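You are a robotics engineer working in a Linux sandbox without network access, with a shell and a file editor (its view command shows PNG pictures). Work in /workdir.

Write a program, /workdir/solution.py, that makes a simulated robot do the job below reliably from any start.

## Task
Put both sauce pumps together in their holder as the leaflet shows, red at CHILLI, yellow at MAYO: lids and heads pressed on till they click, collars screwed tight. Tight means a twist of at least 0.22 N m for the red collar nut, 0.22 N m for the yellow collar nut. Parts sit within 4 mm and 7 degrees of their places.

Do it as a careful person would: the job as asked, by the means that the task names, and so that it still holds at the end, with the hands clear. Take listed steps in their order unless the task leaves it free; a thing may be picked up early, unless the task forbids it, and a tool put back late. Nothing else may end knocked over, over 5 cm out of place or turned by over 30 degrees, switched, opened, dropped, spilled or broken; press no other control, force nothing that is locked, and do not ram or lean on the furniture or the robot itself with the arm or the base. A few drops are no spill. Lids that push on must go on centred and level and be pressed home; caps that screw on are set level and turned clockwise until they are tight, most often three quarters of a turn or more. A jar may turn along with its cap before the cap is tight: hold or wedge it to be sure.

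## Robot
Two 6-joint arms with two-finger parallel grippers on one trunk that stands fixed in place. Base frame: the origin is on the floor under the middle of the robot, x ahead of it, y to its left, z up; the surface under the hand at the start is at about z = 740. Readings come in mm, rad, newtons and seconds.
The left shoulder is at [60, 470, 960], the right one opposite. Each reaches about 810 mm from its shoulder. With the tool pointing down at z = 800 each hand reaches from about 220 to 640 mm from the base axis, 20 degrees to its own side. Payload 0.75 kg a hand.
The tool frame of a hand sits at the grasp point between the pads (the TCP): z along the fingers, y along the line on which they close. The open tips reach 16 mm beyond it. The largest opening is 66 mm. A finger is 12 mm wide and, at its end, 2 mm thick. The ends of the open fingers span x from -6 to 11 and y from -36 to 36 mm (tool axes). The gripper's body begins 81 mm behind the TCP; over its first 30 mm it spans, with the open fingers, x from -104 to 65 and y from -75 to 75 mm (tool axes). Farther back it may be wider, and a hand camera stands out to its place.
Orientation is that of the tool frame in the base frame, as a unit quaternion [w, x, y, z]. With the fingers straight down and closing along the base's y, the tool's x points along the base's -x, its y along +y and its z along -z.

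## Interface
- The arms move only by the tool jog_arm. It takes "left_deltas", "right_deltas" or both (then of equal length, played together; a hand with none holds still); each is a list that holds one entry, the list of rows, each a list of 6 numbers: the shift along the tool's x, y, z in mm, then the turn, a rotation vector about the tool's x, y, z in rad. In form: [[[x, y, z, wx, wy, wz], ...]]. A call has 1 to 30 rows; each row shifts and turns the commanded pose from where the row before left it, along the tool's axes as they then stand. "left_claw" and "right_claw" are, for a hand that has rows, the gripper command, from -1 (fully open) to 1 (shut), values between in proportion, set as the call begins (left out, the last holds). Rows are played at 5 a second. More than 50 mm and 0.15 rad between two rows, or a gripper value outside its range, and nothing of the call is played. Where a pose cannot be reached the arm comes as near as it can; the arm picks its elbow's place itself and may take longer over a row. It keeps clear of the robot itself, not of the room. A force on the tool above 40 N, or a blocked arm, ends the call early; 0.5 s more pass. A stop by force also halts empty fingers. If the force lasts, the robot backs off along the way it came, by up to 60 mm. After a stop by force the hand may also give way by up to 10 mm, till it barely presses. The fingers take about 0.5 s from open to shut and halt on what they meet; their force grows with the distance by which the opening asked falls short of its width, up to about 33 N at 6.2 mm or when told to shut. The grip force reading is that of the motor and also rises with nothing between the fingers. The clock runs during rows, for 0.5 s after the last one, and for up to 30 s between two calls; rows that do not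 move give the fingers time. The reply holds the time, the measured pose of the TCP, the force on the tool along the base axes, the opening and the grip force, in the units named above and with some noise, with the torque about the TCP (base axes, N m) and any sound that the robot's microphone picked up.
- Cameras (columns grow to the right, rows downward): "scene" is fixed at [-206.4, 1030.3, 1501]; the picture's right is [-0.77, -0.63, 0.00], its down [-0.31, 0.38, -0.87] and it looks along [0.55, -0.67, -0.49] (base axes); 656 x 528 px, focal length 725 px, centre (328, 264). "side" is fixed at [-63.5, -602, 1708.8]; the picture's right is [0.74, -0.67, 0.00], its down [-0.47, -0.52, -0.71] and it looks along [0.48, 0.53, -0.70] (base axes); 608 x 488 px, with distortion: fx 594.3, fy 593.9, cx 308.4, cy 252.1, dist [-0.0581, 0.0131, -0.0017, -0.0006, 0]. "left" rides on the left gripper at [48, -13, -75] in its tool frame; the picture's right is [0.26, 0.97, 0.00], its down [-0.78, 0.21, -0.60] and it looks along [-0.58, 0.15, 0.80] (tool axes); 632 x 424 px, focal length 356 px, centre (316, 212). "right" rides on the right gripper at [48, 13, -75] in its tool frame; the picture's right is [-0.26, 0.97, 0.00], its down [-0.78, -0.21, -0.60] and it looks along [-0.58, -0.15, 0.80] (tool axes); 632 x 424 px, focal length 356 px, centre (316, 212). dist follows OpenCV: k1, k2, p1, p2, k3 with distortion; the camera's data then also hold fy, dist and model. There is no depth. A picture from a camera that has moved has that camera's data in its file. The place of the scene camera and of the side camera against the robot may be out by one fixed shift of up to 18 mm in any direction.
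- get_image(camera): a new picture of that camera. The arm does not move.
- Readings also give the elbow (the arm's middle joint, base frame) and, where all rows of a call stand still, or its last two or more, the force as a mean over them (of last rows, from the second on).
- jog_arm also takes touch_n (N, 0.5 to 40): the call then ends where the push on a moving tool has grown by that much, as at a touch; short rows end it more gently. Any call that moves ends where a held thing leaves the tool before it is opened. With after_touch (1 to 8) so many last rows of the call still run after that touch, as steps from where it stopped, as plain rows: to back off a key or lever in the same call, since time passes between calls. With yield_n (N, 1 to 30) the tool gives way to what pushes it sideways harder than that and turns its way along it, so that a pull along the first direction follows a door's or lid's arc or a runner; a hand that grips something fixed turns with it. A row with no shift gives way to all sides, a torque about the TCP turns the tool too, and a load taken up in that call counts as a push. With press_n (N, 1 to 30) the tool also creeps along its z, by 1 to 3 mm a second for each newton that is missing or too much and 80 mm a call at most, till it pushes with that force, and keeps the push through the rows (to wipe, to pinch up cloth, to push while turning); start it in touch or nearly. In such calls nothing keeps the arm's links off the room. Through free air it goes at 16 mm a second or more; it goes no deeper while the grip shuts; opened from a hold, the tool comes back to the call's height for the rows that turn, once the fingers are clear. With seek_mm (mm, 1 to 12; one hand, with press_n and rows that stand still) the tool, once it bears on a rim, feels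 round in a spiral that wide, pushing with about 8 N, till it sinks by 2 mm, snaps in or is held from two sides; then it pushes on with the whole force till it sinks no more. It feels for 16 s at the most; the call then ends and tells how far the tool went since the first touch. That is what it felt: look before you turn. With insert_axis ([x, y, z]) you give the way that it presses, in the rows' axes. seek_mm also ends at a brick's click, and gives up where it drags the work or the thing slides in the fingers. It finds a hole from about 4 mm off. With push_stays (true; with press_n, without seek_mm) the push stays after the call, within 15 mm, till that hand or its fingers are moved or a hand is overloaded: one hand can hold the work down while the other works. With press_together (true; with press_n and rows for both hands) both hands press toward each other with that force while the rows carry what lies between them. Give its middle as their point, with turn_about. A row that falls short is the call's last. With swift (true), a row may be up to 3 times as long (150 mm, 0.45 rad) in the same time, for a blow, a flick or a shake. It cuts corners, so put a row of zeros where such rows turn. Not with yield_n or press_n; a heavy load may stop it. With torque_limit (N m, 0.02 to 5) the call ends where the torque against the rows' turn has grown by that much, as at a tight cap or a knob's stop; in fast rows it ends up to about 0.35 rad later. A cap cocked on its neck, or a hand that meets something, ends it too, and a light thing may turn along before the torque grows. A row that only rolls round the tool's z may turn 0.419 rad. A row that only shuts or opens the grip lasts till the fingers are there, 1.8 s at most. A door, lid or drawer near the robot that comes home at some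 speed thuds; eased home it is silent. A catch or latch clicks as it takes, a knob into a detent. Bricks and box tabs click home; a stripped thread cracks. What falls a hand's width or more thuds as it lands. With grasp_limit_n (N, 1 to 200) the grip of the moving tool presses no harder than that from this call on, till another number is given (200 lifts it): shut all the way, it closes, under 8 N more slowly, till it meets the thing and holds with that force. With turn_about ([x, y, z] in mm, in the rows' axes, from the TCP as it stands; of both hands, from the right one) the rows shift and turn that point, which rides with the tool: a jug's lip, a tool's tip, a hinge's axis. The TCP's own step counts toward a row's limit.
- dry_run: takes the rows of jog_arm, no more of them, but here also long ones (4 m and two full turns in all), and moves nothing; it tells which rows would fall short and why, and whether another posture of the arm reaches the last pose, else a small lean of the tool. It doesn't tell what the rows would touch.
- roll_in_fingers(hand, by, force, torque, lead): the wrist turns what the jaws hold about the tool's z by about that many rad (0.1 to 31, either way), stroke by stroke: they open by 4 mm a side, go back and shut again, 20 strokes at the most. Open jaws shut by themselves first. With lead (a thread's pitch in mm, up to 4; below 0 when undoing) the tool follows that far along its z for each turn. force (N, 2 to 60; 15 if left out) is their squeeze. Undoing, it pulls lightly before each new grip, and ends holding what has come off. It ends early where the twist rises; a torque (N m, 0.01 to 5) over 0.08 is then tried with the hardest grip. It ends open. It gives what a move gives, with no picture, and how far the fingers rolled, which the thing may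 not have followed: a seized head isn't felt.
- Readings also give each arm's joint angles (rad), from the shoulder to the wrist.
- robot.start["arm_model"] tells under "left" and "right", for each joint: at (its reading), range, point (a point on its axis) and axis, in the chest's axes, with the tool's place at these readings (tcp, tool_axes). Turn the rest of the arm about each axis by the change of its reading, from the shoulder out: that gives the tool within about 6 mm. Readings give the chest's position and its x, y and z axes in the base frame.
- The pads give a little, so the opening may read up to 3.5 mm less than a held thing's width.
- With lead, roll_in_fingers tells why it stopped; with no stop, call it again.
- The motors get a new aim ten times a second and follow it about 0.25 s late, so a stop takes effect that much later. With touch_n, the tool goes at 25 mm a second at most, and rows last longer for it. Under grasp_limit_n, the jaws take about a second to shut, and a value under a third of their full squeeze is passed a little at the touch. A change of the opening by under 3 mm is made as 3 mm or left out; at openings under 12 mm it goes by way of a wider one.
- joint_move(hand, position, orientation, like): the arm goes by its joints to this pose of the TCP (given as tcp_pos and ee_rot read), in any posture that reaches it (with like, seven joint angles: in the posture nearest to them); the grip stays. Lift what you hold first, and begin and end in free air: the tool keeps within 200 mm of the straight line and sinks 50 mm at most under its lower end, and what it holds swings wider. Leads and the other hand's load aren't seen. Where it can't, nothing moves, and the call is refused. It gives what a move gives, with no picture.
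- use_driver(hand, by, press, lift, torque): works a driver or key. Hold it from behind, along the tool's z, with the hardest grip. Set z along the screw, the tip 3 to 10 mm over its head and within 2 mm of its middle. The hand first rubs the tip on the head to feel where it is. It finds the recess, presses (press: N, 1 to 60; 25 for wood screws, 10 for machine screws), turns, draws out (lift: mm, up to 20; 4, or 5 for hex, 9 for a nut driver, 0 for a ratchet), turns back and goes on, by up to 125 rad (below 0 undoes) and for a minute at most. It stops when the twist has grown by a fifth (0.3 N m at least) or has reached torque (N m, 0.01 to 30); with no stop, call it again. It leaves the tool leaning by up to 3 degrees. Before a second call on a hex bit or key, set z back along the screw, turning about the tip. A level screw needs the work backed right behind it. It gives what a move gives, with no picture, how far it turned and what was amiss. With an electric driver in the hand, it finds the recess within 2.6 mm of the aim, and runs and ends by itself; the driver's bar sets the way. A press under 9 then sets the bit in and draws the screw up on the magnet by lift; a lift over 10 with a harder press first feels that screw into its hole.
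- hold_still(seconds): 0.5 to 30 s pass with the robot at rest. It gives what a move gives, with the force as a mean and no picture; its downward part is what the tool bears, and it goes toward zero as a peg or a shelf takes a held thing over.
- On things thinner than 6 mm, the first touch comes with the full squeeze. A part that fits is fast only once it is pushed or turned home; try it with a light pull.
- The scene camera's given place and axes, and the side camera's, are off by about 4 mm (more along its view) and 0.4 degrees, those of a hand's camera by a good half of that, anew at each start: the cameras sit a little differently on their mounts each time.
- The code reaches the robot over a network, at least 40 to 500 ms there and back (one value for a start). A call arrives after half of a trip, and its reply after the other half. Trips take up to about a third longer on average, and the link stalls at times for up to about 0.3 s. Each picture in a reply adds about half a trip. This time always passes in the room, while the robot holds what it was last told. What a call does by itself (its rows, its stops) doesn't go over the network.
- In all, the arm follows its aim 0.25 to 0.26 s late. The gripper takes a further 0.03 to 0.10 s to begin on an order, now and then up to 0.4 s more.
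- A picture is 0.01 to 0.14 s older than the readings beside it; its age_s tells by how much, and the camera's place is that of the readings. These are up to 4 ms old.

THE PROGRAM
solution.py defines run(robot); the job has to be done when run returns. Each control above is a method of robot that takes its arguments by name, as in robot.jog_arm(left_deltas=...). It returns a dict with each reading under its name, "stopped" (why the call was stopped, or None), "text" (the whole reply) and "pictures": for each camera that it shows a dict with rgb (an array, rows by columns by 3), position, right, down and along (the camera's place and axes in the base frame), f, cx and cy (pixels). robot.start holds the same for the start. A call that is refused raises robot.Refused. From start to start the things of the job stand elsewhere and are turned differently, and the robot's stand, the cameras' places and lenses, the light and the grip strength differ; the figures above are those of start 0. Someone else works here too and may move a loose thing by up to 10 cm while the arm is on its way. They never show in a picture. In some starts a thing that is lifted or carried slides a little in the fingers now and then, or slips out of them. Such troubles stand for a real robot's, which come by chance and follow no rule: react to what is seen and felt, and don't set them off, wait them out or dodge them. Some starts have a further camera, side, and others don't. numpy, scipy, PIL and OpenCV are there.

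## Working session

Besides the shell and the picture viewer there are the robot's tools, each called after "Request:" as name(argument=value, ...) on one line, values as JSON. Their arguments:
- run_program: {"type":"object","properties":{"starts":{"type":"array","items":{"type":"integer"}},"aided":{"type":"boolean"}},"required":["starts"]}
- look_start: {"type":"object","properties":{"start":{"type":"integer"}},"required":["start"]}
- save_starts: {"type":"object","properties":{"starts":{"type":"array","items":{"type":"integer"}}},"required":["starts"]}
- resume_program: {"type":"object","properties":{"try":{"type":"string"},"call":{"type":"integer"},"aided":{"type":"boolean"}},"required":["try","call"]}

Start 0 reads:
time: 0.0
left_tcp_pos: [262.2, 124.0, 1086.0]
left_ee_rot: [-0.005, 0.001, 1.0, 0.01]
left_force: [-0.9, 0.6, -0.3]
left_torque: [-0.02, -0.01, 0.01]
left_gripper_width: 65.9
left_grip_force: 0.0
left_joint angles: [1.042, 0.164, 0.0, 1.274, 0.0, 1.724, 1.04]
left_elbow: [113.9, 377.1, 1246.0]
right_tcp_pos: [340.4, -701.3, 1062.8]
right_ee_rot: [-0.011, 0.001, 1.0, 0.009]
right_force: [-0.7, 0.6, -0.1]
right_torque: [-0.01, -0.02, 0.03]
right_gripper_width: 65.9
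right_grip_force: 0.1
right_joint angles: [-0.689, 0.031, 0.0, 1.524, -0.002, 1.614, -0.688]
right_elbow: [112.9, -514.0, 1257.9]
chest position: [0.1, -0.1, 960.1]
chest axes: [[1.0, 0.0, 0.0], [0.0, 1.0, 0.0], [0.0, 0.0, 1.0]]
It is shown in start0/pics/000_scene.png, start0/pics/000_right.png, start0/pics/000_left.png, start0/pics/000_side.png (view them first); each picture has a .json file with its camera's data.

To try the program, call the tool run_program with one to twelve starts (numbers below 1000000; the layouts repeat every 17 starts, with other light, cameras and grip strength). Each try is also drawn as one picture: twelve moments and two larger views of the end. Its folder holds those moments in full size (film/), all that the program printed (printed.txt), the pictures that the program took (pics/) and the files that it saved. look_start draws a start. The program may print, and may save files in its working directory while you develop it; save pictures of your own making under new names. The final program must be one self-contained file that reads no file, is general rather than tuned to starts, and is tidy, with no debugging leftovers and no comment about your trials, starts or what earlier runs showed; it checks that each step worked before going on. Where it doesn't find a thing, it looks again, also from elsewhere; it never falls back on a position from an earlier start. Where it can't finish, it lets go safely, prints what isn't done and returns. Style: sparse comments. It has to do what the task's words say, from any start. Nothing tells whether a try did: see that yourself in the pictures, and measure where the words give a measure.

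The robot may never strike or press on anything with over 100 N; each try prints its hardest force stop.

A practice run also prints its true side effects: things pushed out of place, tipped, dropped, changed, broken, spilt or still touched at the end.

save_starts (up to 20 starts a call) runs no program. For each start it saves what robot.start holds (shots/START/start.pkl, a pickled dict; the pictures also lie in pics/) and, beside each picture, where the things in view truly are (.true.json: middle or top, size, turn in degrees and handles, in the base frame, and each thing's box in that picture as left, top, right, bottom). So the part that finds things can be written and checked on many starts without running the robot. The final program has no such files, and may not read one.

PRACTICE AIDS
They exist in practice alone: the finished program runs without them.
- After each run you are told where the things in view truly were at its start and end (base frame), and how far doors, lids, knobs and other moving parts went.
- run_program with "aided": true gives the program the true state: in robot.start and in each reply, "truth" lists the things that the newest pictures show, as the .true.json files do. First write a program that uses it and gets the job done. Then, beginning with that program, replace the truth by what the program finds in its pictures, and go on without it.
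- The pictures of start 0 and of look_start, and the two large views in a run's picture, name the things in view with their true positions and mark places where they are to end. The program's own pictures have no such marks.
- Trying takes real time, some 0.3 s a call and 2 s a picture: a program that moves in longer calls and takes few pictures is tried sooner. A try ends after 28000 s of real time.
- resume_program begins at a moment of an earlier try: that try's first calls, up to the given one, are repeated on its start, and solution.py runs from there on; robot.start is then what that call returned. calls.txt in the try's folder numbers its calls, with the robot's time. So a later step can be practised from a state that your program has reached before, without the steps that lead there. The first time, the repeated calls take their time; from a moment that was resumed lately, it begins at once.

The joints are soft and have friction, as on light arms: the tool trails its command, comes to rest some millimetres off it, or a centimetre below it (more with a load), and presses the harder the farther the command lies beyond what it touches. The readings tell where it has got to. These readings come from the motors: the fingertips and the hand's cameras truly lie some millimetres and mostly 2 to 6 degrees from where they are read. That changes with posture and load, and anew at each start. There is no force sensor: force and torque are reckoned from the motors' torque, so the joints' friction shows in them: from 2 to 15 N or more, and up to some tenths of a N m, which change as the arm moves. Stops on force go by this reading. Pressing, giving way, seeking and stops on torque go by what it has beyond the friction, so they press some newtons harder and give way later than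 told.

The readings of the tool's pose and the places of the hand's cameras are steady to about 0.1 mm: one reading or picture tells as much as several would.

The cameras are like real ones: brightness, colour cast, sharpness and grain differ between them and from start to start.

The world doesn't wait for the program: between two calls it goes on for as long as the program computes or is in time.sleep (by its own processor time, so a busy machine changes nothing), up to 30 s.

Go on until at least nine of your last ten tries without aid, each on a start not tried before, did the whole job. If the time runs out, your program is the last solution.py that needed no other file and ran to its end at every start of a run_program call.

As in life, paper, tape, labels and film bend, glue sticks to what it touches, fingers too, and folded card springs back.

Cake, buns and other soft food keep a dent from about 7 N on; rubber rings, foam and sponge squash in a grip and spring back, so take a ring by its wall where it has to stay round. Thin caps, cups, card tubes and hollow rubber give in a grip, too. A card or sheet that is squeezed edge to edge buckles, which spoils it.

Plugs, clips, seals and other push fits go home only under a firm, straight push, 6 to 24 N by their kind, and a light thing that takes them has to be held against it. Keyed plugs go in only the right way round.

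```bash
cd /workdir; ls -laR . | head -50; for f in start0/pics/*.json; do echo $f; cat $f; echo; done; nproc; free -g; python3 -c "import cv2, numpy, scipy; print(cv2.__version__, numpy.__version__, scipy.__version__)"; pip list 2>/dev/null
```

```text
.:
total 16
drwxr-xr-x  4 agent agent 4096 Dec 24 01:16 .
drwxr-xr-x 22 root  root  4096 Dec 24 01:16 ..
drwxr-xr-x  2 agent agent 4096 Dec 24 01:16 pics
drwxr-xr-x  3 agent agent 4096 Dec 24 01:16 start0

./pics:
total 8
drwxr-xr-x 2 agent agent 4096 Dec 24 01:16 .
drwxr-xr-x 4 agent agent 4096 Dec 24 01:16 ..

./start0:
total 12
drwxr-xr-x 3 agent agent 4096 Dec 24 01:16 .
drwxr-xr-x 4 agent agent 4096 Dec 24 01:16 ..
drwxr-xr-x 2 agent agent 4096 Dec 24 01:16 pics

./start0/pics:
total 1556
drwxr-xr-x 2 agent agent   4096 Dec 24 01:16 .
drwxr-xr-x 3 agent agent   4096 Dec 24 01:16 ..
-rw-r--r-- 1 agent agent    194 Jan  1  1970 000_left.json
-rw-r--r-- 1 agent agent 404033 Jan  1  1970 000_left.png
-rw-r--r-- 1 agent agent    197 Jan  1  1970 000_right.json
-rw-r--r-- 1 agent agent 309882 Jan  1  1970 000_right.png
-rw-r--r-- 1 agent agent    197 Jan  1  1970 000_scene.json
-rw-r--r-- 1 agent agent 433357 Jan  1  1970 000_scene.png
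-rw-r--r-- 1 agent agent    277 Jan  1  1970 000_side.json
-rw-r--r-- 1 agent agent 415323 Jan  1  1970 000_side.png
start0/pics/000_left.json
{"position": [215.0, 110.0, 1162.3], "right": [-0.255, 0.9667, 0.0208], "down": [0.7831, 0.1938, 0.5911], "along": [0.5673, 0.167, -0.8064], "f": 356.0, "cx": 316.0, "cy": 212.0, "age_s": 0.042}
start0/pics/000_right.json
{"position": [294.5, -689.4, 1139.2], "right": [0.2576, 0.9662, 0.0095], "down": [0.7895, -0.2162, 0.5744], "along": [0.557, -0.1405, -0.8186], "f": 356.0, "cx": 316.0, "cy": 212.0, "age_s": 0.025}
start0/pics/000_scene.json
{"position": [-206.4, 1030.3, 1501.0], "right": [-0.7744, -0.6327, 0.0], "down": [-0.313, 0.3831, -0.8691], "along": [0.5498, -0.673, -0.4947], "f": 725.3, "cx": 328.0, "cy": 264.0, "age_s": 0.093}
start0/pics/000_side.json
{"position": [-63.5, -602.0, 1708.8], "right": [0.7427, -0.6697, 0.0], "down": [-0.4693, -0.5205, -0.7133], "along": [0.4777, 0.5298, -0.7008], "f": 594.3, "cx": 308.4, "cy": 252.1, "fy": 593.9, "dist": [-0.0581, 0.0131, -0.0017, -0.0006, 0], "model": "radial", "age_s": 0.087}
2
               total        used        free      shared  buff/cache   available
Mem:               3           0           3           0           0           3
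Swap:              0           0           0
4.12.0 2.3.5 1.16.1
```

View /workdir/start0/pics/000_scene.png

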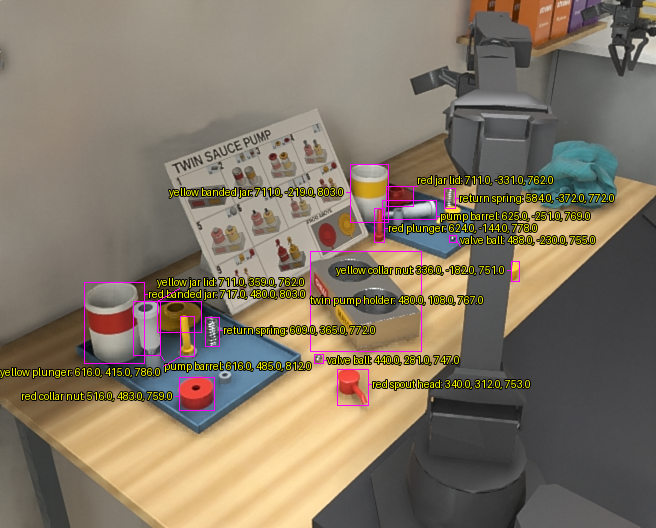

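View /workdir/start0/pics/000_right.png

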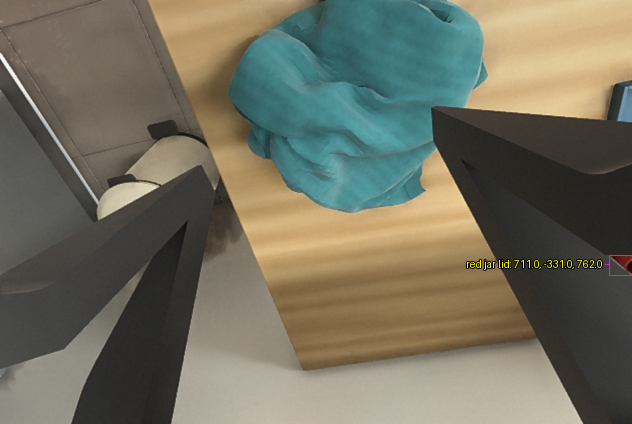

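View /workdir/start0/pics/000_left.png

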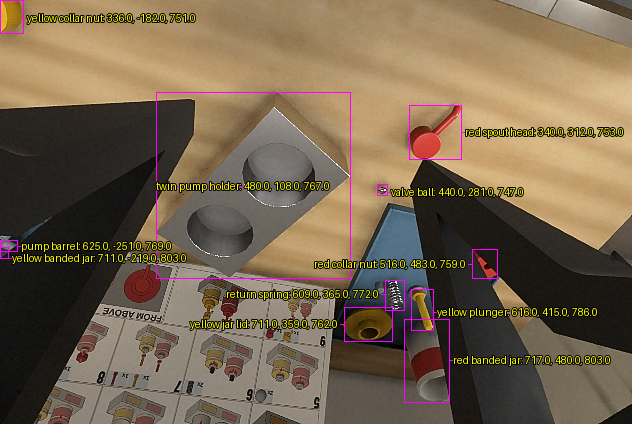

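View /workdir/start0/pics/000_side.png

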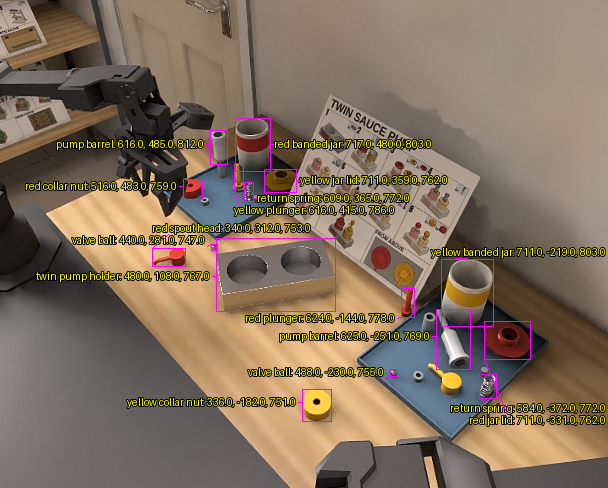

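Request:
save_starts(starts=[0,1,2,3,4,5,6,7,8,9,10,11,12,13,14,15,16])

```text
shots/0: start.pkl, pics/000_scene.true.json, pics/000_right.true.json, pics/000_left.true.json, pics/000_side.true.json
shots/1: start.pkl, pics/000_scene.true.json, pics/000_right.true.json, pics/000_left.true.json, pics/000_side.true.json
shots/2: start.pkl, pics/000_scene.true.json, pics/000_right.true.json, pics/000_left.true.json, pics/000_side.true.json
shots/3: start.pkl, pics/000_scene.true.json, pics/000_right.true.json, pics/000_left.true.json, pics/000_side.true.json
shots/4: start.pkl, pics/000_scene.true.json, pics/000_right.true.json, pics/000_left.true.json, pics/000_side.true.json
shots/5: start.pkl, pics/000_scene.true.json, pics/000_right.true.json, pics/000_left.true.json, pics/000_side.true.json
shots/6: start.pkl, pics/000_scene.true.json, pics/000_right.true.json, pics/000_left.true.json, pics/000_side.true.json
shots/7: start.pkl, pics/000_scene.true.json, pics/000_right.true.json, pics/000_left.true.json, pics/000_side.true.json
shots/8: start.pkl, pics/000_scene.true.json, pics/000_right.true.json, pics/000_left.true.json, pics/000_side.true.json
shots/9: start.pkl, pics/000_scene.true.json, pics/000_right.true.json, pics/000_left.true.json, pics/000_side.true.json
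shots/10: start.pkl, pics/000_scene.true.json, pics/000_right.true.json, pics/000_left.true.json, pics/000_side.true.json
shots/11: start.pkl, pics/000_scene.true.json, pics/000_right.true.json, pics/000_left.true.json, pics/000_side.true.json
shots/12: start.pkl, pics/000_scene.true.json, pics/000_right.true.json, pics/000_left.true.json, pics/000_side.true.json
shots/13: start.pkl, pics/000_scene.true.json, pics/000_right.true.json, pics/000_left.true.json, pics/000_side.true.json
shots/14: start.pkl, pics/000_scene.true.json, pics/000_right.true.json, pics/000_left.true.json, pics/000_side.true.json
shots/15: start.pkl, pics/000_scene.true.json, pics/000_right.true.json, pics/000_left.true.json, pics/000_side.true.json
shots/16: start.pkl, pics/000_scene.true.json, pics/000_right.true.json, pics/000_left.true.json, pics/000_side.true.json
```

```bash
cd /workdir; ls shots/0 shots/0/pics; cat shots/0/pics/000_side.true.json; python3 -c "
import pickle
s=pickle.load(open('shots/0/start.pkl','rb'))
for k,v in s.items():
    if k=='pictures':
        for c,p in v.items(): print(c,{a:(b if a!='rgb' else b.shape) for a,b in p.items()})
    else: print(k,v)
"
```

```text
shots/0:
pics
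start.pkl

shots/0/pics:
000_left.json
000_left.png
000_left.true.json
000_right.json
000_right.png
000_right.true.json
000_scene.json
000_scene.png
000_scene.true.json
000_side.json
000_side.png
000_side.true.json
{"time_s": 0.0, "things": [{"name": "twin pump holder", "centre": [480.0, 108.0, 767.0], "size": [236.0, 120.0, 55.0], "yaw": 151.0, "tilt": 0, "foot_top_z": [740.0, 795.0], "box": [216, 238, 335, 311]}, {"name": "red banded jar", "centre": [717.0, 480.0, 803.0], "size": [84.0, 84.0, 110.0], "yaw": 92.0, "tilt": 0, "foot_top_z": [748.0, 858.0], "box": [235, 118, 270, 171]}, {"name": "pump barrel", "centre": [616.0, 485.0, 812.0], "size": [39.0, 39.0, 129.0], "yaw": -90.0, "tilt": 0, "foot_top_z": [748.0, 877.0], "box": [210, 130, 227, 164]}, {"name": "valve ball", "centre": [440.0, 281.0, 747.0], "size": [14.0, 14.0, 14.0], "yaw": 23.0, "tilt": 0, "foot_top_z": [740.0, 754.0], "box": [211, 244, 217, 250]}, {"name": "return spring", "centre": [609.0, 365.0, 772.0], "size": [21.0, 21.0, 48.0], "yaw": 12.0, "tilt": 0, "foot_top_z": [748.0, 796.0], "box": [244, 182, 253, 201]}, {"name": "red plunger", "centre": [624.0, -144.0, 778.0], "size": [22.0, 22.0, 76.0], "yaw": 7.0, "tilt": 0, "foot_top_z": [740.0, 816.0], "box": [401, 288, 414, 317]}, {"name": "yellow banded jar", "centre": [711.0, -219.0, 803.0], "size": [84.0, 84.0, 110.0], "yaw": -90.0, "tilt": 0, "foot_top_z": [748.0, 858.0], "box": [441, 259, 493, 326]}, {"name": "pump barrel", "centre": [625.0, -251.0, 769.0], "size": [39.0, 39.0, 129.0], "yaw": -33.0, "tilt": 90, "foot_top_z": [749.0, 789.0], "box": [436, 309, 470, 369]}, {"name": "valve ball", "centre": [488.0, -230.0, 755.0], "size": [14.0, 14.0, 14.0], "yaw": 167.0, "tilt": 0, "foot_top_z": [748.0, 762.0], "box": [390, 369, 397, 376]}, {"name":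 "return spring", "centre": [584.0, -372.0, 772.0], "size": [21.0, 21.0, 48.0], "yaw": 57.0, "tilt": 0, "foot_top_z": [748.0, 796.0], "box": [479, 374, 496, 398]}, {"name": "yellow plunger", "centre": [616.0, 415.0, 786.0], "size": [22.0, 22.0, 76.0], "yaw": -90.0, "tilt": 0, "foot_top_z": [748.0, 824.0], "box": [234, 163, 243, 189]}, {"name": "red jar lid", "centre": [711.0, -331.0, 762.0], "size": [88.0, 88.0, 28.0], "yaw": -90.0, "tilt": 0, "foot_top_z": [748.0, 776.0], "box": [484, 321, 530, 359]}, {"name": "red collar nut", "centre": [516.0, 483.0, 759.0], "size": [52.0, 52.0, 23.0], "yaw": -90.0, "tilt": 0, "foot_top_z": [748.0, 771.0], "box": [183, 179, 202, 199]}, {"name": "red spout head", "centre": [340.0, 312.0, 753.0], "size": [36.0, 75.0, 27.0], "yaw": -114.0, "tilt": 0, "foot_top_z": [740.0, 767.0], "box": [152, 248, 185, 266]}, {"name": "yellow jar lid", "centre": [711.0, 359.0, 762.0], "size": [88.0, 88.0, 28.0], "yaw": -90.0, "tilt": 0, "foot_top_z": [748.0, 776.0], "box": [264, 169, 296, 192]}, {"name": "yellow collar nut", "centre": [336.0, -182.0, 751.0], "size": [52.0, 52.0, 23.0], "yaw": -171.0, "tilt": 0, "foot_top_z": [740.0, 763.0], "box": [302, 389, 331, 421]}]}stopped None
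text time: 0.0
left_tcp_pos: [262.2, 124.0, 1086.0]
left_ee_rot: [-0.005, 0.001, 1.0, 0.01]
left_force: [-0.9, 0.6, -0.3]
left_torque: [-0.02, -0.01, 0.01]
left_gripper_width: 65.9
left_grip_force: 0.0
left_joint angles: [1.042, 0.164, 0.0, 1.274, 0.0, 1.724, 1.04]
left_elbow: [113.9, 377.1, 1246.0]
right_tcp_pos: [340.4, -701.3, 1062.8]
right_ee_rot: [-0.011, 0.001, 1.0, 0.009]
right_force: [-0.7, 0.6, -0.1]
right_torque: [-0.01, -0.02, 0.03]
right_gripper_width: 65.9
right_grip_force: 0.1
right_joint angles: [-0.689, 0.031, 0.0, 1.524, -0.002, 1.614, -0.688]
right_elbow: [112.9, -514.0, 1257.9]
chest position: [0.1, -0.1, 960.1]
chest axes: [[1.0, 0.0, 0.0], [0.0, 1.0, 0.0], [0.0, 0.0, 1.0]]
time 0.0
left_tcp_pos [262.2, 124.0, 1086.0]
left_ee_rot [-0.005, 0.001, 1.0, 0.01]
left_force [-0.9, 0.6, -0.3]
left_torque [-0.02, -0.01, 0.01]
left_gripper_width 65.9
left_grip_force 0.0
left_joint angles [1.042, 0.164, 0.0, 1.274, 0.0, 1.724, 1.04]
left_elbow [113.9, 377.1, 1246.0]
right_tcp_pos [340.4, -701.3, 1062.8]
right_ee_rot [-0.011, 0.001, 1.0, 0.009]
right_force [-0.7, 0.6, -0.1]
right_torque [-0.01, -0.02, 0.03]
right_gripper_width 65.9
right_grip_force 0.1
right_joint angles [-0.689, 0.031, 0.0, 1.524, -0.002, 1.614, -0.688]
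right_elbow [112.9, -514.0, 1257.9]
chest position [0.1, -0.1, 960.1]
chest axes [[1.0, 0.0, 0.0], [0.0, 1.0, 0.0], [0.0, 0.0, 1.0]]
scene {'position': array([-206.4, 1030.3, 1501. ]), 'right': array([-0.7744, -0.6327,  0.    ]), 'down': array([-0.313 ,  0.3831, -0.8691]), 'along': array([ 0.5498, -0.673 , -0.4947]), 'f': 725.3, 'cx': 328.0, 'cy': 264.0, 'age_s': 0.093, 'rgb': (528, 656, 3)}
right {'position': array([ 294.5, -689.4, 1139.2]), 'right': array([0.2576, 0.9662, 0.0095]), 'down': array([ 0.7895, -0.2162,  0.5744]), 'along': array([ 0.557 , -0.1405, -0.8186]), 'f': 356.0, 'cx': 316.0, 'cy': 212.0, 'age_s': 0.025, 'rgb': (424, 632, 3)}
left {'position': array([ 215. ,  110. , 1162.3]), 'right': array([-0.255 ,  0.9667,  0.0208]), 'down': array([0.7831, 0.1938, 0.5911]), 'along': array([ 0.5673,  0.167 , -0.8064]), 'f': 356.0, 'cx': 316.0, 'cy': 212.0, 'age_s': 0.042, 'rgb': (424, 632, 3)}
side {'position': array([ -63.5, -602. , 1708.8]), 'right': array([ 0.7427, -0.6697,  0.    ]), 'down': array([-0.4693, -0.5205, -0.7133]), 'along': array([ 0.4777,  0.5298, -0.7008]), 'f': 594.3, 'cx': 308.4, 'cy': 252.1, 'fy': 593.9, 'dist': array([-0.0581,  0.0131, -0.0017, -0.0006,  0.    ]), 'model': 'radial', 'age_s': 0.087, 'rgb': (488, 608, 3)}
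arm_model {'left': {'at': [1.04231, 0.16406, 0.0, 1.27444, -0.00052, 1.72508, 1.04004], 'range': [[-3.05433, 3.05433], [-1.81514, 1.22173], [0.0, 0.0], [0.03491, 3.10669], [-3.05433, 3.05433], [-1.8326, 2.19911], [-3.05433, 3.05433]], 'point': [[60.0, 470.0, -48.0], [60.0, 470.0, 0.0], [60.0, 470.0, 0.0], [114.3, 377.0, 286.2], [214.3, 205.8, 312.6], [264.3, 120.1, 325.8], [263.2, 122.2, 221.1]], 'axis': [[0.0, 0.0, -1.0], [0.8635, 0.5043, 0.0], [0.0, 0.0, 0.0], [0.8635, 0.5043, 0.0], [-0.4999, 0.856, -0.1319], [0.8635, 0.5043, 0.0005], [0.0106, -0.0192, 0.9998]], 'slides': [False, False, False, False, False, False, False], 'tcp': [262.2, 124.0, 126.1], 'tool_axes': [[-1.0, 0.0013, 0.0099], [0.0015, 0.9998, 0.0192], [-0.0098, 0.0192, -0.9998]]}, 'right': {'at': [-0.68871, 0.03176, 0.0, 1.52385, -0.00122, 1.61426, -0.68749], 'range': [[-3.05433, 3.05433], [-1.81514, 1.22173], [0.0, 0.0], [0.03491, 3.10669], [-3.05433, 3.05433], [-1.8326, 2.19911], [-3.05433, 3.05433]], 'point': [[60.0, -470.0, -48.1], [60.0, -470.0, 0.0], [60.0, -470.0, 0.0], [113.3, -513.9, 298.0], [267.7, -641.0, 301.0], [344.9, -704.5, 302.6], [342.5, -702.8, 197.8]], 'axis': [[0.0, 0.0, 1.0], [0.6356, 0.772, 0.0], [0.0, 0.0, 0.0], [0.6356, 0.772, 0.0], [0.7719, -0.6355, 0.0153], [0.6356, 0.772, -0.0012], [-0.0225, 0.0169, -0.9996]], 'slides': [False, False, False, False, False, False, False], 'tcp': [340.5, -701.1, 102.9], 'tool_axes': [[-0.9998, 0.0019, 0.0217], [0.0023, 0.9999, 0.0169], [-0.0217, 0.0169, -0.9996]]}}
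```

```bash
cd /workdir; mkdir -p tools view; cat > tools/lay.py <<'E'
import json,glob,pickle,sys
def things(s):
    T={}
    for f in glob.glob(f'shots/{s}/pics/*.true.json'):
        for t in json.load(open(f))['things']:
            k=(t['name'],tuple(t['centre']))
            T.setdefault(k,dict(t,cams=''))['cams']+=f.split('_')[-1][:2]+' '
    return [T[k] for k in sorted(T)]
if __name__=='__main__':
  for s in sys.argv[1:]:
    st=pickle.load(open(f'shots/{s}/start.pkl','rb'))
    print('==',s,list(st['pictures']),st['left_tcp_pos'],st['right_tcp_pos'],st['chest position'],st['arm_model']['left']['point'][1],st['pictures']['scene']['position'])
    print('; '.join(f"{t['name'].replace('yellow','Y').replace('red ','R ').replace('banded ','').replace('twin pump ','').replace('pump ','').replace('valve ','').replace('return ','').replace('spout ','').replace('collar ','').replace('jar lid','lid')} {int(t['centre'][0])},{int(t['centre'][1])},{int(t['foot_top_z'][0])}"+(f" y{int(t['yaw'])}" if 'holder' in t['name'] or t['tilt'] else '')+(f" T{t['tilt']}" if t['tilt'] else '') for t in things(s)))
E
python3 tools/lay.py $(seq 0 16); python3 -c "
import sys; sys.path.insert(0,'tools')
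from lay import *
S={}
for s in range(17):
    for t in things(s): S.setdefault(t['name'],set()).add(tuple(t['size']))
print(S)"
```

```text
== 0 ['scene', 'right', 'left', 'side'] [262.2, 124.0, 1086.0] [340.4, -701.3, 1062.8] [0.1, -0.1, 960.1] [60.0, 470.0, 0.0] [-206.4 1030.3 1501. ]
barrel 616,485,748; barrel 625,-251,749 y-33 T90; R jar 717,480,748; R nut 516,483,748; R lid 711,-331,748; R plunger 624,-144,740; R head 340,312,740; spring 584,-372,748; spring 609,365,748; holder 480,108,740 y151; ball 440,281,740; ball 488,-230,748; Y jar 711,-219,748; Y nut 336,-182,740; Y lid 711,359,748; Y plunger 616,415,748
== 1 ['scene', 'right', 'left', 'side'] [265.7, 116.9, 1077.0] [380.6, -168.6, 969.6] [-0.1, 0.1, 960.1] [60.0, 470.0, 0.0] [ -85.2  848.6 1220.1]
barrel 566,-255,748; barrel 567,460,727 y117 T80; R jar 661,421,748; R nut 466,433,748; R lid 678,-384,747 y-109 T2; R plunger 540,-334,748; R head 378,234,740; spring 538,-385,748; spring 566,295,748; holder 502,-10,740 y89; ball 385,311,740; ball 404,-298,740; Y jar 661,-269,748; Y nut 492,-252,748; Y lid 652,314,748; Y plunger 511,372,748
== 2 ['scene', 'right', 'left', 'side'] [330.6, 124.8, 1037.9] [322.0, -145.7, 1026.0] [-0.1, 0.1, 959.9] [60.0, 470.0, 0.0] [  65.6  927.7 1351.2]
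barrel 642,514,735 y45 T92; barrel 644,-269,748; R jar 711,421,748; R nut 539,436,748; R lid 732,-400,748; R plunger 585,-427,748; R head 509,297,748; spring 566,286,748; spring 637,-435,748; holder 481,97,740 y-30; ball 418,303,740; ball 479,-312,740; Y jar 738,-288,748; Y nut 409,-263,740; Y lid 711,309,748; Y plunger 586,352,748
== 3 ['scene', 'right', 'left', 'side'] [282.9, 60.2, 1053.0] [339.4, -244.3, 1068.7] [-0.0, 0.1, 960.1] [60.0, 470.0, 0.0] [ 132.5  903.3 1153.9]
barrel 593,461,751 y-168 T90; barrel 616,-255,748; R jar 711,421,748; R nut 516,433,748; R lid 711,-381,748; R plunger 616,-325,748; R head 433,228,740; spring 605,-473,736 y177 T90; spring 637,281,748; holder 489,-72,740 y18; ball 464,-316,757; ball 533,213,740; Y jar 711,-269,748; Y nut 550,-284,748; Y lid 711,309,748; Y plunger 579,327,748
== 4 ['scene', 'right', 'left', 'side'] [319.6, 151.3, 1021.2] [341.7, -85.3, 1016.5] [0.2, 0.0, 960.1] [60.0, 470.0, 0.0] [ 160.4  898.7 1284.9]
barrel 553,463,732 y47 T86; barrel 559,-179,743 y-65 T88; R jar 661,471,748; R nut 466,483,748; R lid 661,-331,748; R plunger 593,-452,733 y-26 T94; R head 450,289,739 y-158 T7; spring 588,-319,748; spring 594,494,748; holder 500,100,740 y-80; ball 373,-294,740; ball 431,391,748; Y jar 661,-219,748; Y nut 356,-196,740; Y lid 661,359,748; Y plunger 521,376,748
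== 5 ['scene', 'right', 'left', 'side'] [285.0, 46.9, 1037.4] [342.1, -294.4, 1050.7] [-0.1, 0.1, 960.0] [60.0, 470.0, 0.0] [  17.7 -876.5 1283.7]
barrel 535,-335,734 y148 T78; barrel 559,362,734 y86 T86; R jar 661,321,748; R nut 466,333,748; R lid 661,-481,748; R plunger 566,-425,748; R head 349,328,740; spring 545,216,748; spring 566,-495,748; holder 495,-77,740 y-83; ball 396,-404,740; ball 434,110,740; Y jar 661,-369,748; Y nut 498,-495,748; Y lid 661,209,748; Y plunger 515,280,748
== 6 ['scene', 'right', 'left', 'side'] [277.6, 81.3, 1048.9] [328.0, -128.9, 1021.8] [0.0, 0.1, 960.1] [60.0, 470.0, 0.0] [ -66.5  812.4 1211.2]
barrel 561,463,743 y74 T88; barrel 566,-255,748; R jar 661,421,748; R nut 466,433,748; R lid 661,-381,748; R plunger 566,-325,748; R head 351,245,740; spring 544,308,748; spring 575,-366,748; holder 468,-62,740 y179; ball 394,-354,740; ball 508,352,748; Y jar 661,-269,748; Y nut 482,-266,748; Y lid 661,309,748; Y plunger 585,278,748
== 7 ['scene', 'right', 'left', 'side'] [338.4, 101.1, 1023.5] [338.1, -245.8, 1081.6] [0.2, -0.1, 960.0] [60.0, 470.0, 0.0] [ 259.2 -976.4 1159.3]
barrel 511,-498,748 y163 T95; barrel 565,417,748; R jar 661,406,748; R nut 466,412,748; R lid 641,-444,748; R plunger 563,-377,748; R head 424,149,740; spring 563,-447,748; spring 588,280,748; holder 481,-85,740 y107; ball 446,-354,748; ball 505,169,740; Y jar 659,-322,748; Y nut 481,-292,748; Y lid 665,294,748; Y plunger 532,313,748
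== 8 ['scene', 'right', 'left', 'side'] [333.6, 116.3, 1033.9] [326.3, -134.3, 1017.4] [0.0, 0.0, 960.1] [60.0, 470.0, 0.0] [  21.7  896.7 1180.3]
barrel 560,-197,739 y102 T92; barrel 596,457,734 y154 T77; R jar 711,421,748; R nut 491,442,748; R lid 711,-381,748; R plunger 616,-325,748; R head 556,345,748; spring 616,-395,748; spring 616,295,748; holder 465,78,740 y116; ball 445,244,740; ball 552,-238,748; Y jar 711,-269,748; Y nut 360,-251,740; Y lid 711,309,748; Y plunger 635,337,748
== 9 ['scene', 'right', 'left', 'side'] [338.4, 99.8, 968.1] [457.4, -297.9, 995.1] [-0.1, 0.1, 960.2] [60.0, 470.0, 0.0] [ 232.9  883.  1200.4]
barrel 595,-279,735 y-27 T87; barrel 597,404,748; R jar 692,395,748; R nut 481,409,748; R lid 711,-431,748; R plunger 567,-447,748; R head 454,287,748; spring 608,239,748; spring 619,-474,748; holder 543,-69,740 y-91; ball 465,138,736 y-159 T141; ball 542,-342,748; Y jar 711,-319,748; Y nut 299,-344,740; Y lid 697,283,748; Y plunger 564,335,748
== 10 ['scene', 'right', 'left', 'side'] [273.7, 96.1, 1079.4] [315.3, -159.2, 1085.0] [-0.0, 0.1, 960.0] [60.0, 470.0, 0.0] [-6.0000e-01  8.2170e+02  1.1741e+03]
barrel 542,-193,723 y76 T86; barrel 566,394,734 y150 T86; R jar 711,421,748; R nut 516,433,748; R lid 732,-403,747 y9 T2; R plunger 648,-423,748; R head 382,259,740; spring 608,-426,748; spring 624,266,748; holder 473,57,740 y-113; ball 503,228,740; ball 594,-412,744 y118 T111; Y jar 718,-275,748; Y nut 347,-298,740; Y lid 711,309,748; Y plunger 601,307,748
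== 11 ['scene', 'right', 'left', 'side'] [344.2, 76.5, 1024.6] [300.0, -187.6, 1090.2] [0.1, 0.2, 960.0] [60.0, 470.0, 0.0] [ 188.3 -948.  1190. ]
barrel 566,-305,748; barrel 566,385,748; R jar 661,371,748; R nut 466,383,748; R lid 670,-425,748; R plunger 579,-406,748; R head 340,282,740; spring 519,219,748; spring 535,-469,748; holder 456,29,740 y-115; ball 382,221,740; ball 389,-397,740; Y jar 661,-319,748; Y nut 497,-314,748; Y lid 661,259,748; Y plunger 527,327,748
== 12 ['scene', 'right', 'left', 'side'] [264.5, 119.0, 1080.7] [309.3, -171.9, 1064.2] [0.3, 0.0, 960.1] [60.0, 470.0, 0.0] [  32.  -759.5 1312.7]
barrel 566,-255,748; barrel 566,435,748; R jar 661,421,748; R nut 466,433,748; R lid 661,-381,748; R plunger 540,-314,748; R head 475,294,748; spring 566,-395,748; spring 587,382,748; holder 508,21,740 y-85; ball 430,422,743 y97 T71; ball 487,-260,748; Y jar 661,-269,748; Y nut 343,-285,740; Y lid 661,309,748; Y plunger 522,382,748
== 13 ['scene', 'right', 'left', 'side'] [331.3, 121.8, 996.9] [314.9, -160.7, 1078.8] [-0.0, -0.1, 959.8] [60.0, 470.0, 0.0] [ -145.9 -1053.6  1412.9]
barrel 594,490,729 y158 T79; barrel 595,-252,727 y-35 T80; R jar 655,462,748; R nut 498,476,748; R lid 664,-396,747 y-64 T1; R plunger 547,-351,748; R head 493,214,740; spring 537,308,748; spring 547,-424,748; holder 514,-22,740 y-87; ball 400,-318,740; ball 497,338,748; Y jar 661,-269,748; Y nut 483,-390,748; Y lid 653,350,748; Y plunger 559,408,748
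== 14 ['scene', 'right', 'left', 'side'] [332.0, 120.4, 1045.1] [299.5, -188.5, 1096.2] [-0.1, 0.0, 959.9] [60.0, 470.0, 0.0] [ -23.1 -787.7 1314. ]
barrel 511,293,739 y87 T86; barrel 537,-295,738 y-8 T88; R jar 651,383,748; R nut 455,387,748; R lid 661,-431,748; R plunger 566,-375,748; R head 444,183,740; spring 518,246,748; spring 566,-445,748; holder 434,42,740 y-5; ball 404,-374,740; ball 478,247,748; Y jar 659,-307,748; Y nut 464,-331,748; Y lid 656,271,748; Y plunger 541,358,748
== 15 ['scene', 'right', 'left', 'side'] [369.3, 195.5, 1021.0] [279.6, -72.1, 1045.8] [-0.0, 0.2, 959.7] [60.0, 470.0, 0.0] [  85.3  979.6 1125.9]
barrel 566,485,748; barrel 592,-167,732 y175 T104; R jar 661,471,748; R nut 466,483,748; R lid 661,-331,748; R plunger 552,-242,748; R head 497,262,740; spring 540,-325,748; spring 760,521,736 y94 T90; holder 486,32,740 y-93; ball 383,457,740; ball 387,-203,740; Y jar 661,-219,748; Y nut 370,-273,740; Y lid 661,359,748; Y plunger 527,431,748
== 16 ['scene', 'right', 'left', 'side'] [332.7, 117.8, 1014.4] [320.0, -149.5, 1023.2] [0.1, -0.0, 960.2] [60.0, 470.0, 0.0] [ 119.2  861.  1327.3]
barrel 586,-291,739 y4 T86; barrel 613,450,748; R jar 708,435,748; R nut 513,449,748; R lid 711,-381,748; R plunger 570,-414,748; R head 510,296,748 y2 T1; spring 614,333,748; spring 637,-358,748; holder 517,0,740 y113; ball 426,328,740; ball 478,-269,748; Y jar 684,-264,748; Y nut 300,-232,740; Y lid 707,323,748; Y plunger 568,365,748
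{'pump barrel': {(39.0, 39.0, 129.0)}, 'red banded jar': {(84.0, 84.0, 110.0)}, 'red collar nut': {(52.0, 52.0, 23.0)}, 'red jar lid': {(88.0, 88.0, 28.0)}, 'red plunger': {(22.0, 22.0, 76.0)}, 'red spout head': {(36.0, 75.0, 27.0)}, 'return spring': {(21.0, 21.0, 48.0)}, 'twin pump holder': {(236.0, 120.0, 55.0)}, 'valve ball': {(14.0, 14.0, 14.0)}, 'yellow banded jar': {(84.0, 84.0, 110.0)}, 'yellow collar nut': {(52.0, 52.0, 23.0)}, 'yellow jar lid': {(88.0, 88.0, 28.0)}, 'yellow plunger': {(22.0, 22.0, 76.0)}}
```

```bash
cd /workdir; cat > tools/mont.py <<'E'
import sys,cv2,numpy as np
def mont(ims,cols,out,w=None):
    ims=[cv2.imread(i) if isinstance(i,str) else i for i in ims]
    if w: ims=[cv2.resize(i,(w,int(i.shape[0]*w/i.shape[1])),interpolation=cv2.INTER_AREA if w<i.shape[1] else cv2.INTER_CUBIC) for i in ims]
    H=max(i.shape[0] for i in ims);W=max(i.shape[1] for i in ims)
    rows=(len(ims)+cols-1)//cols
    o=np.zeros((rows*H,cols*W,3),np.uint8)
    for k,i in enumerate(ims): o[k//cols*H:k//cols*H+i.shape[0],k%cols*W:k%cols*W+i.shape[1]]=i
    cv2.imwrite(out,o)
if __name__=='__main__':
    mont(sys.argv[4:],int(sys.argv[2]),sys.argv[1],int(sys.argv[3]) or None)
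E
python3 tools/mont.py view/a.png 2 900 shots/3/pics/000_scene.png shots/7/pics/000_scene.png shots/9/pics/000_side.png shots/14/pics/000_side.png
```

```text
(no output)
```

View /workdir/view/a.png

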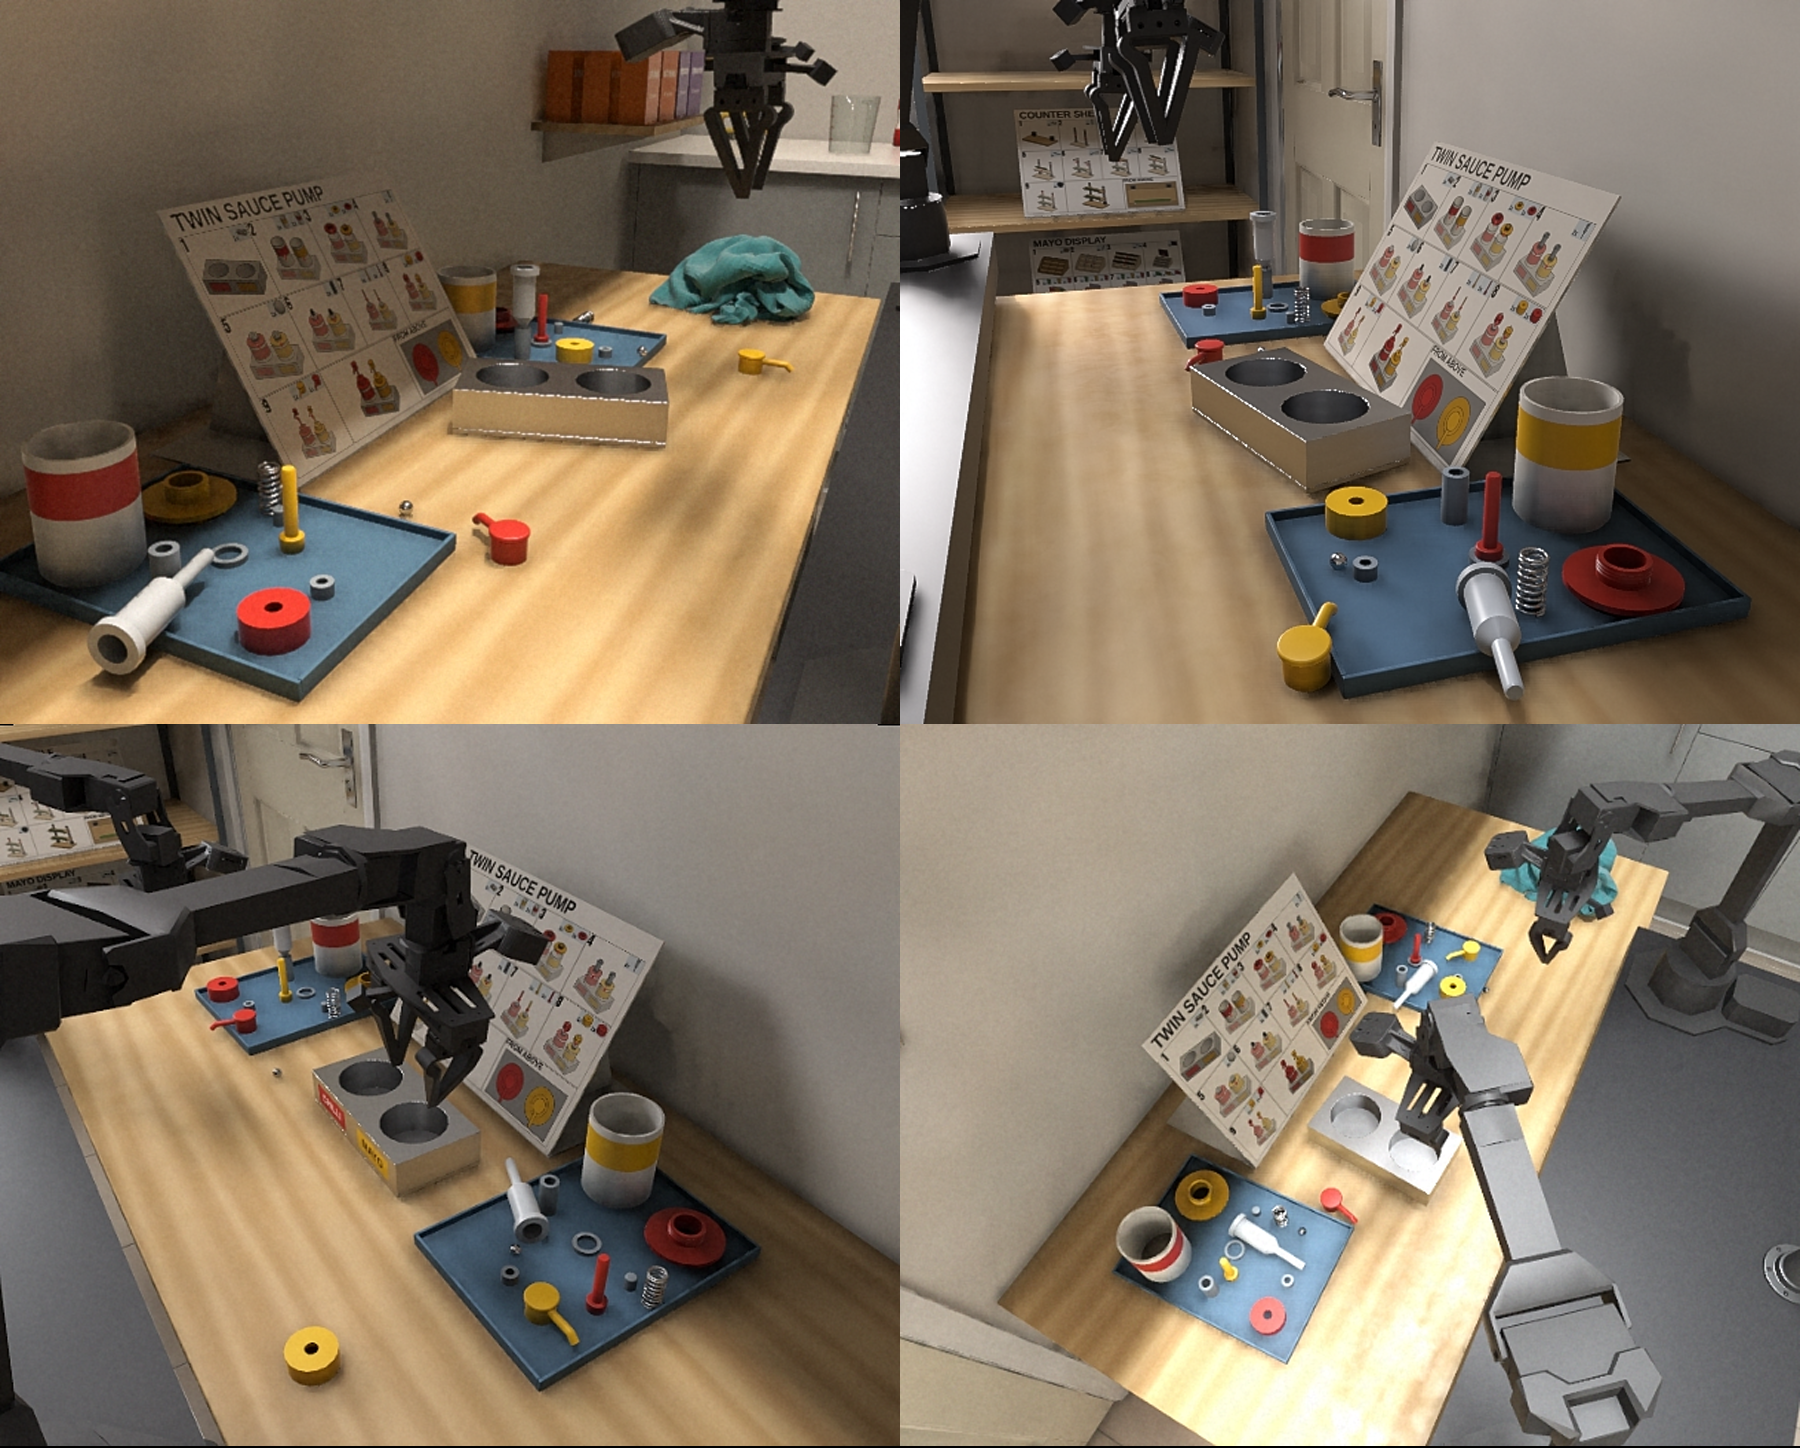

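Request:
run_program(starts=[0], aided=true)

```text
start 0: the program ran to its end; ended at 23 s after 22 calls; force stops 0; side effects: none; picture: runs/002_start0/film.png
truly, at the start (base frame, mm): twin pump holder middle [480.0, 108.0, 767.0], turned 151.0 degrees; red banded jar middle [717.0, 480.0, 803.0], turned 92.0 degrees; pump barrel middle [616.0, 485.0, 812.0], turned -90.0 degrees; valve ball middle [440.0, 281.0, 747.0], turned 23.0 degrees; return spring middle [609.0, 365.0, 772.0], turned 12.0 degrees; red plunger middle [624.0, -144.0, 778.0], turned 7.0 degrees; yellow banded jar middle [711.0, -219.0, 803.0], turned -90.0 degrees; pump barrel middle [625.0, -251.0, 769.0], turned -33.0 degrees; valve ball middle [488.0, -230.0, 755.0], turned 167.0 degrees; return spring middle [584.0, -372.0, 772.0], turned 57.0 degrees; yellow plunger middle [616.0, 415.0, 786.0], turned -90.0 degrees; red jar lid middle [711.0, -331.0, 762.0], turned -90.0 degrees; red collar nut middle [516.0, 483.0, 759.0], turned -90.0 degrees; red spout head middle [340.0, 312.0, 753.0], turned -114.0 degrees; yellow jar lid middle [711.0, 359.0, 762.0], turned -90.0 degrees; yellow collar nut middle [336.0, -182.0, 751.0], turned -171.0 degrees
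truly, at the end (base frame, mm): twin pump holder middle [480.0, 108.0, 767.0], turned 151.0 degrees; red banded jar middle [717.0, 480.0, 803.0], turned 92.0 degrees; pump barrel middle [616.0, 485.0, 812.0], turned -90.0 degrees; valve ball middle [440.0, 281.0, 747.0], turned 23.0 degrees; return spring middle [609.0, 365.0, 772.0], turned 12.0 degrees; red plunger middle [624.0, -144.0, 778.0], turned 7.0 degrees; yellow banded jar middle [711.0, -219.0, 803.0], turned -90.0 degrees; pump barrel middle [625.0, -251.0, 769.0], turned -33.0 degrees; valve ball middle [488.0, -230.0, 755.0], turned 167.0 degrees; return spring middle [584.0, -372.0, 772.0], turned 57.0 degrees; yellow plunger middle [616.0, 415.0, 786.0], turned -90.0 degrees; red jar lid middle [711.0, -331.0, 762.0], turned -90.0 degrees; red collar nut middle [516.0, 483.0, 759.0], turned -90.0 degrees; red spout head middle [340.0, 312.0, 753.0], turned -114.0 degrees; yellow jar lid middle [711.0, 359.0, 762.0], turned -90.0 degrees; yellow collar nut middle [336.0, -182.0, 751.0], turned -171.0 degrees
last pose from here)', 'left hand would fall short': 'row 1 (row 1: the arm is stretched; short by 129.0 mm and 0.0 rad; no clear posture reaches the last pose from here)', 'truth': [{'name': 'twin pump holder', 'centre': [480.0, 108.0, 767.0], 'size': [236.0, 120.0, 55.0], 'yaw': 151.0, 'tilt': 0, 'foot_top_z': [740.0, 795.0]}, {'name': 'red banded jar', 'centre': [717.0, 480.0, 803.0], 'size': [84.0, 84.0, 110.0], 'yaw': 92.0, 'tilt': 0, 'foot_top_z': [748.0, 858.0]}, {'name': 'pump barrel', 'centre': [616.0, 485.0, 812.0], 'size': [39.0, 39.0, 129.0], 'yaw': -90.0, 'tilt': 0, 'foot_top_z': [748.0, 877.0]}, {'name': 'valve ball', 'centre': [440.0, 281.0, 747.0], 'size': [14.0, 14.0, 14.0], 'yaw':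 23.0, 'tilt': 0, 'foot_top_z': [740.0, 754.0]}, {'name': 'return spring', 'centre': [609.0, 365.0, 772.0], 'size': [21.0, 21.0, 48.0], 'yaw': 12.0, 'tilt': 0, 'foot_top_z': [748.0, 796.0]}, {'name': 'red plunger', 'centre': [624.0, -144.0, 778.0], 'size': [22.0, 22.0, 76.0], 'yaw': 7.0, 'tilt': 0, 'foot_top_z': [740.0, 816.0]}, {'name': 'yellow banded jar', 'centre': [711.0, -219.0, 803.0], 'size': [84.0, 84.0, 110.0], 'yaw': -90.0, 'tilt': 0, 'foot_top_z': [748.0, 858.0]}, {'name': 'pump barrel', 'centre': [625.0, -251.0, 769.0], 'size': [39.0, 39.0, 129.0], 'yaw': -33.0, 'tilt': 90, 'foot_top_z': [749.0, 789.0]}, {'name': 'valve ball', 'centre': [488.0, -230.0, 755.0], 'size': [14.0, 14.0, 14.0], 'yaw': 167.0, 'tilt': 0, 'foot_top_z': [748.0, 762.0]}, {'name': 'return spring', 'centre': [584.0, -372.0, 772.0], 'size': [21.0, 21.0, 48.0], 'yaw': 57.0, 'tilt': 0, 'foot_top_z': [748.0, 796.0]}, {'name': 'yellow plunger', 'centre': [616.0, 415.0, 786.0], 'size': [22.0, 22.0, 76.0], 'yaw': -90.0, 'tilt': 0, 'foot_top_z': [748.0, 824.0]}, {'name': 'red jar lid', 'centre': [711.0, -331.0, 762.0], 'size': [88.0, 88.0, 28.0], 'yaw': -90.0, 'tilt': 0, 'foot_top_z': [748.0, 776.0]}, {'name': 'red collar nut', 'centre': [516.0, 483.0, 759.0], 'size': [52.0, 52.0, 23.0], 'yaw': -90.0, 'tilt': 0, 'foot_top_z': [748.0, 771.0]}, {'name': 'red spout head', 'centre': [340.0, 312.0, 753.0], 'size': [36.0, 75.0, 27.0], 'yaw': -114.0, 'tilt': 0, 'foot_top_z': [740.0, 767.0]}, {'name': 'yellow jar lid', 'centre': [711.0, 359.0, 762.0], 'size': [88.0, 88.0, 28.0], 'yaw': -90.0, 'tilt': 0, 'foot_top_z': [748.0, 776.0]}, {'name': 'yellow collar nut', 'centre': [336.0, -182.0, 751.0], 'size': [52.0, 52.0, 23.0], 'yaw': -171.0, 'tilt': 0, 'foot_top_z': [740.0, 763.0]}], 'pictures': {}}
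```

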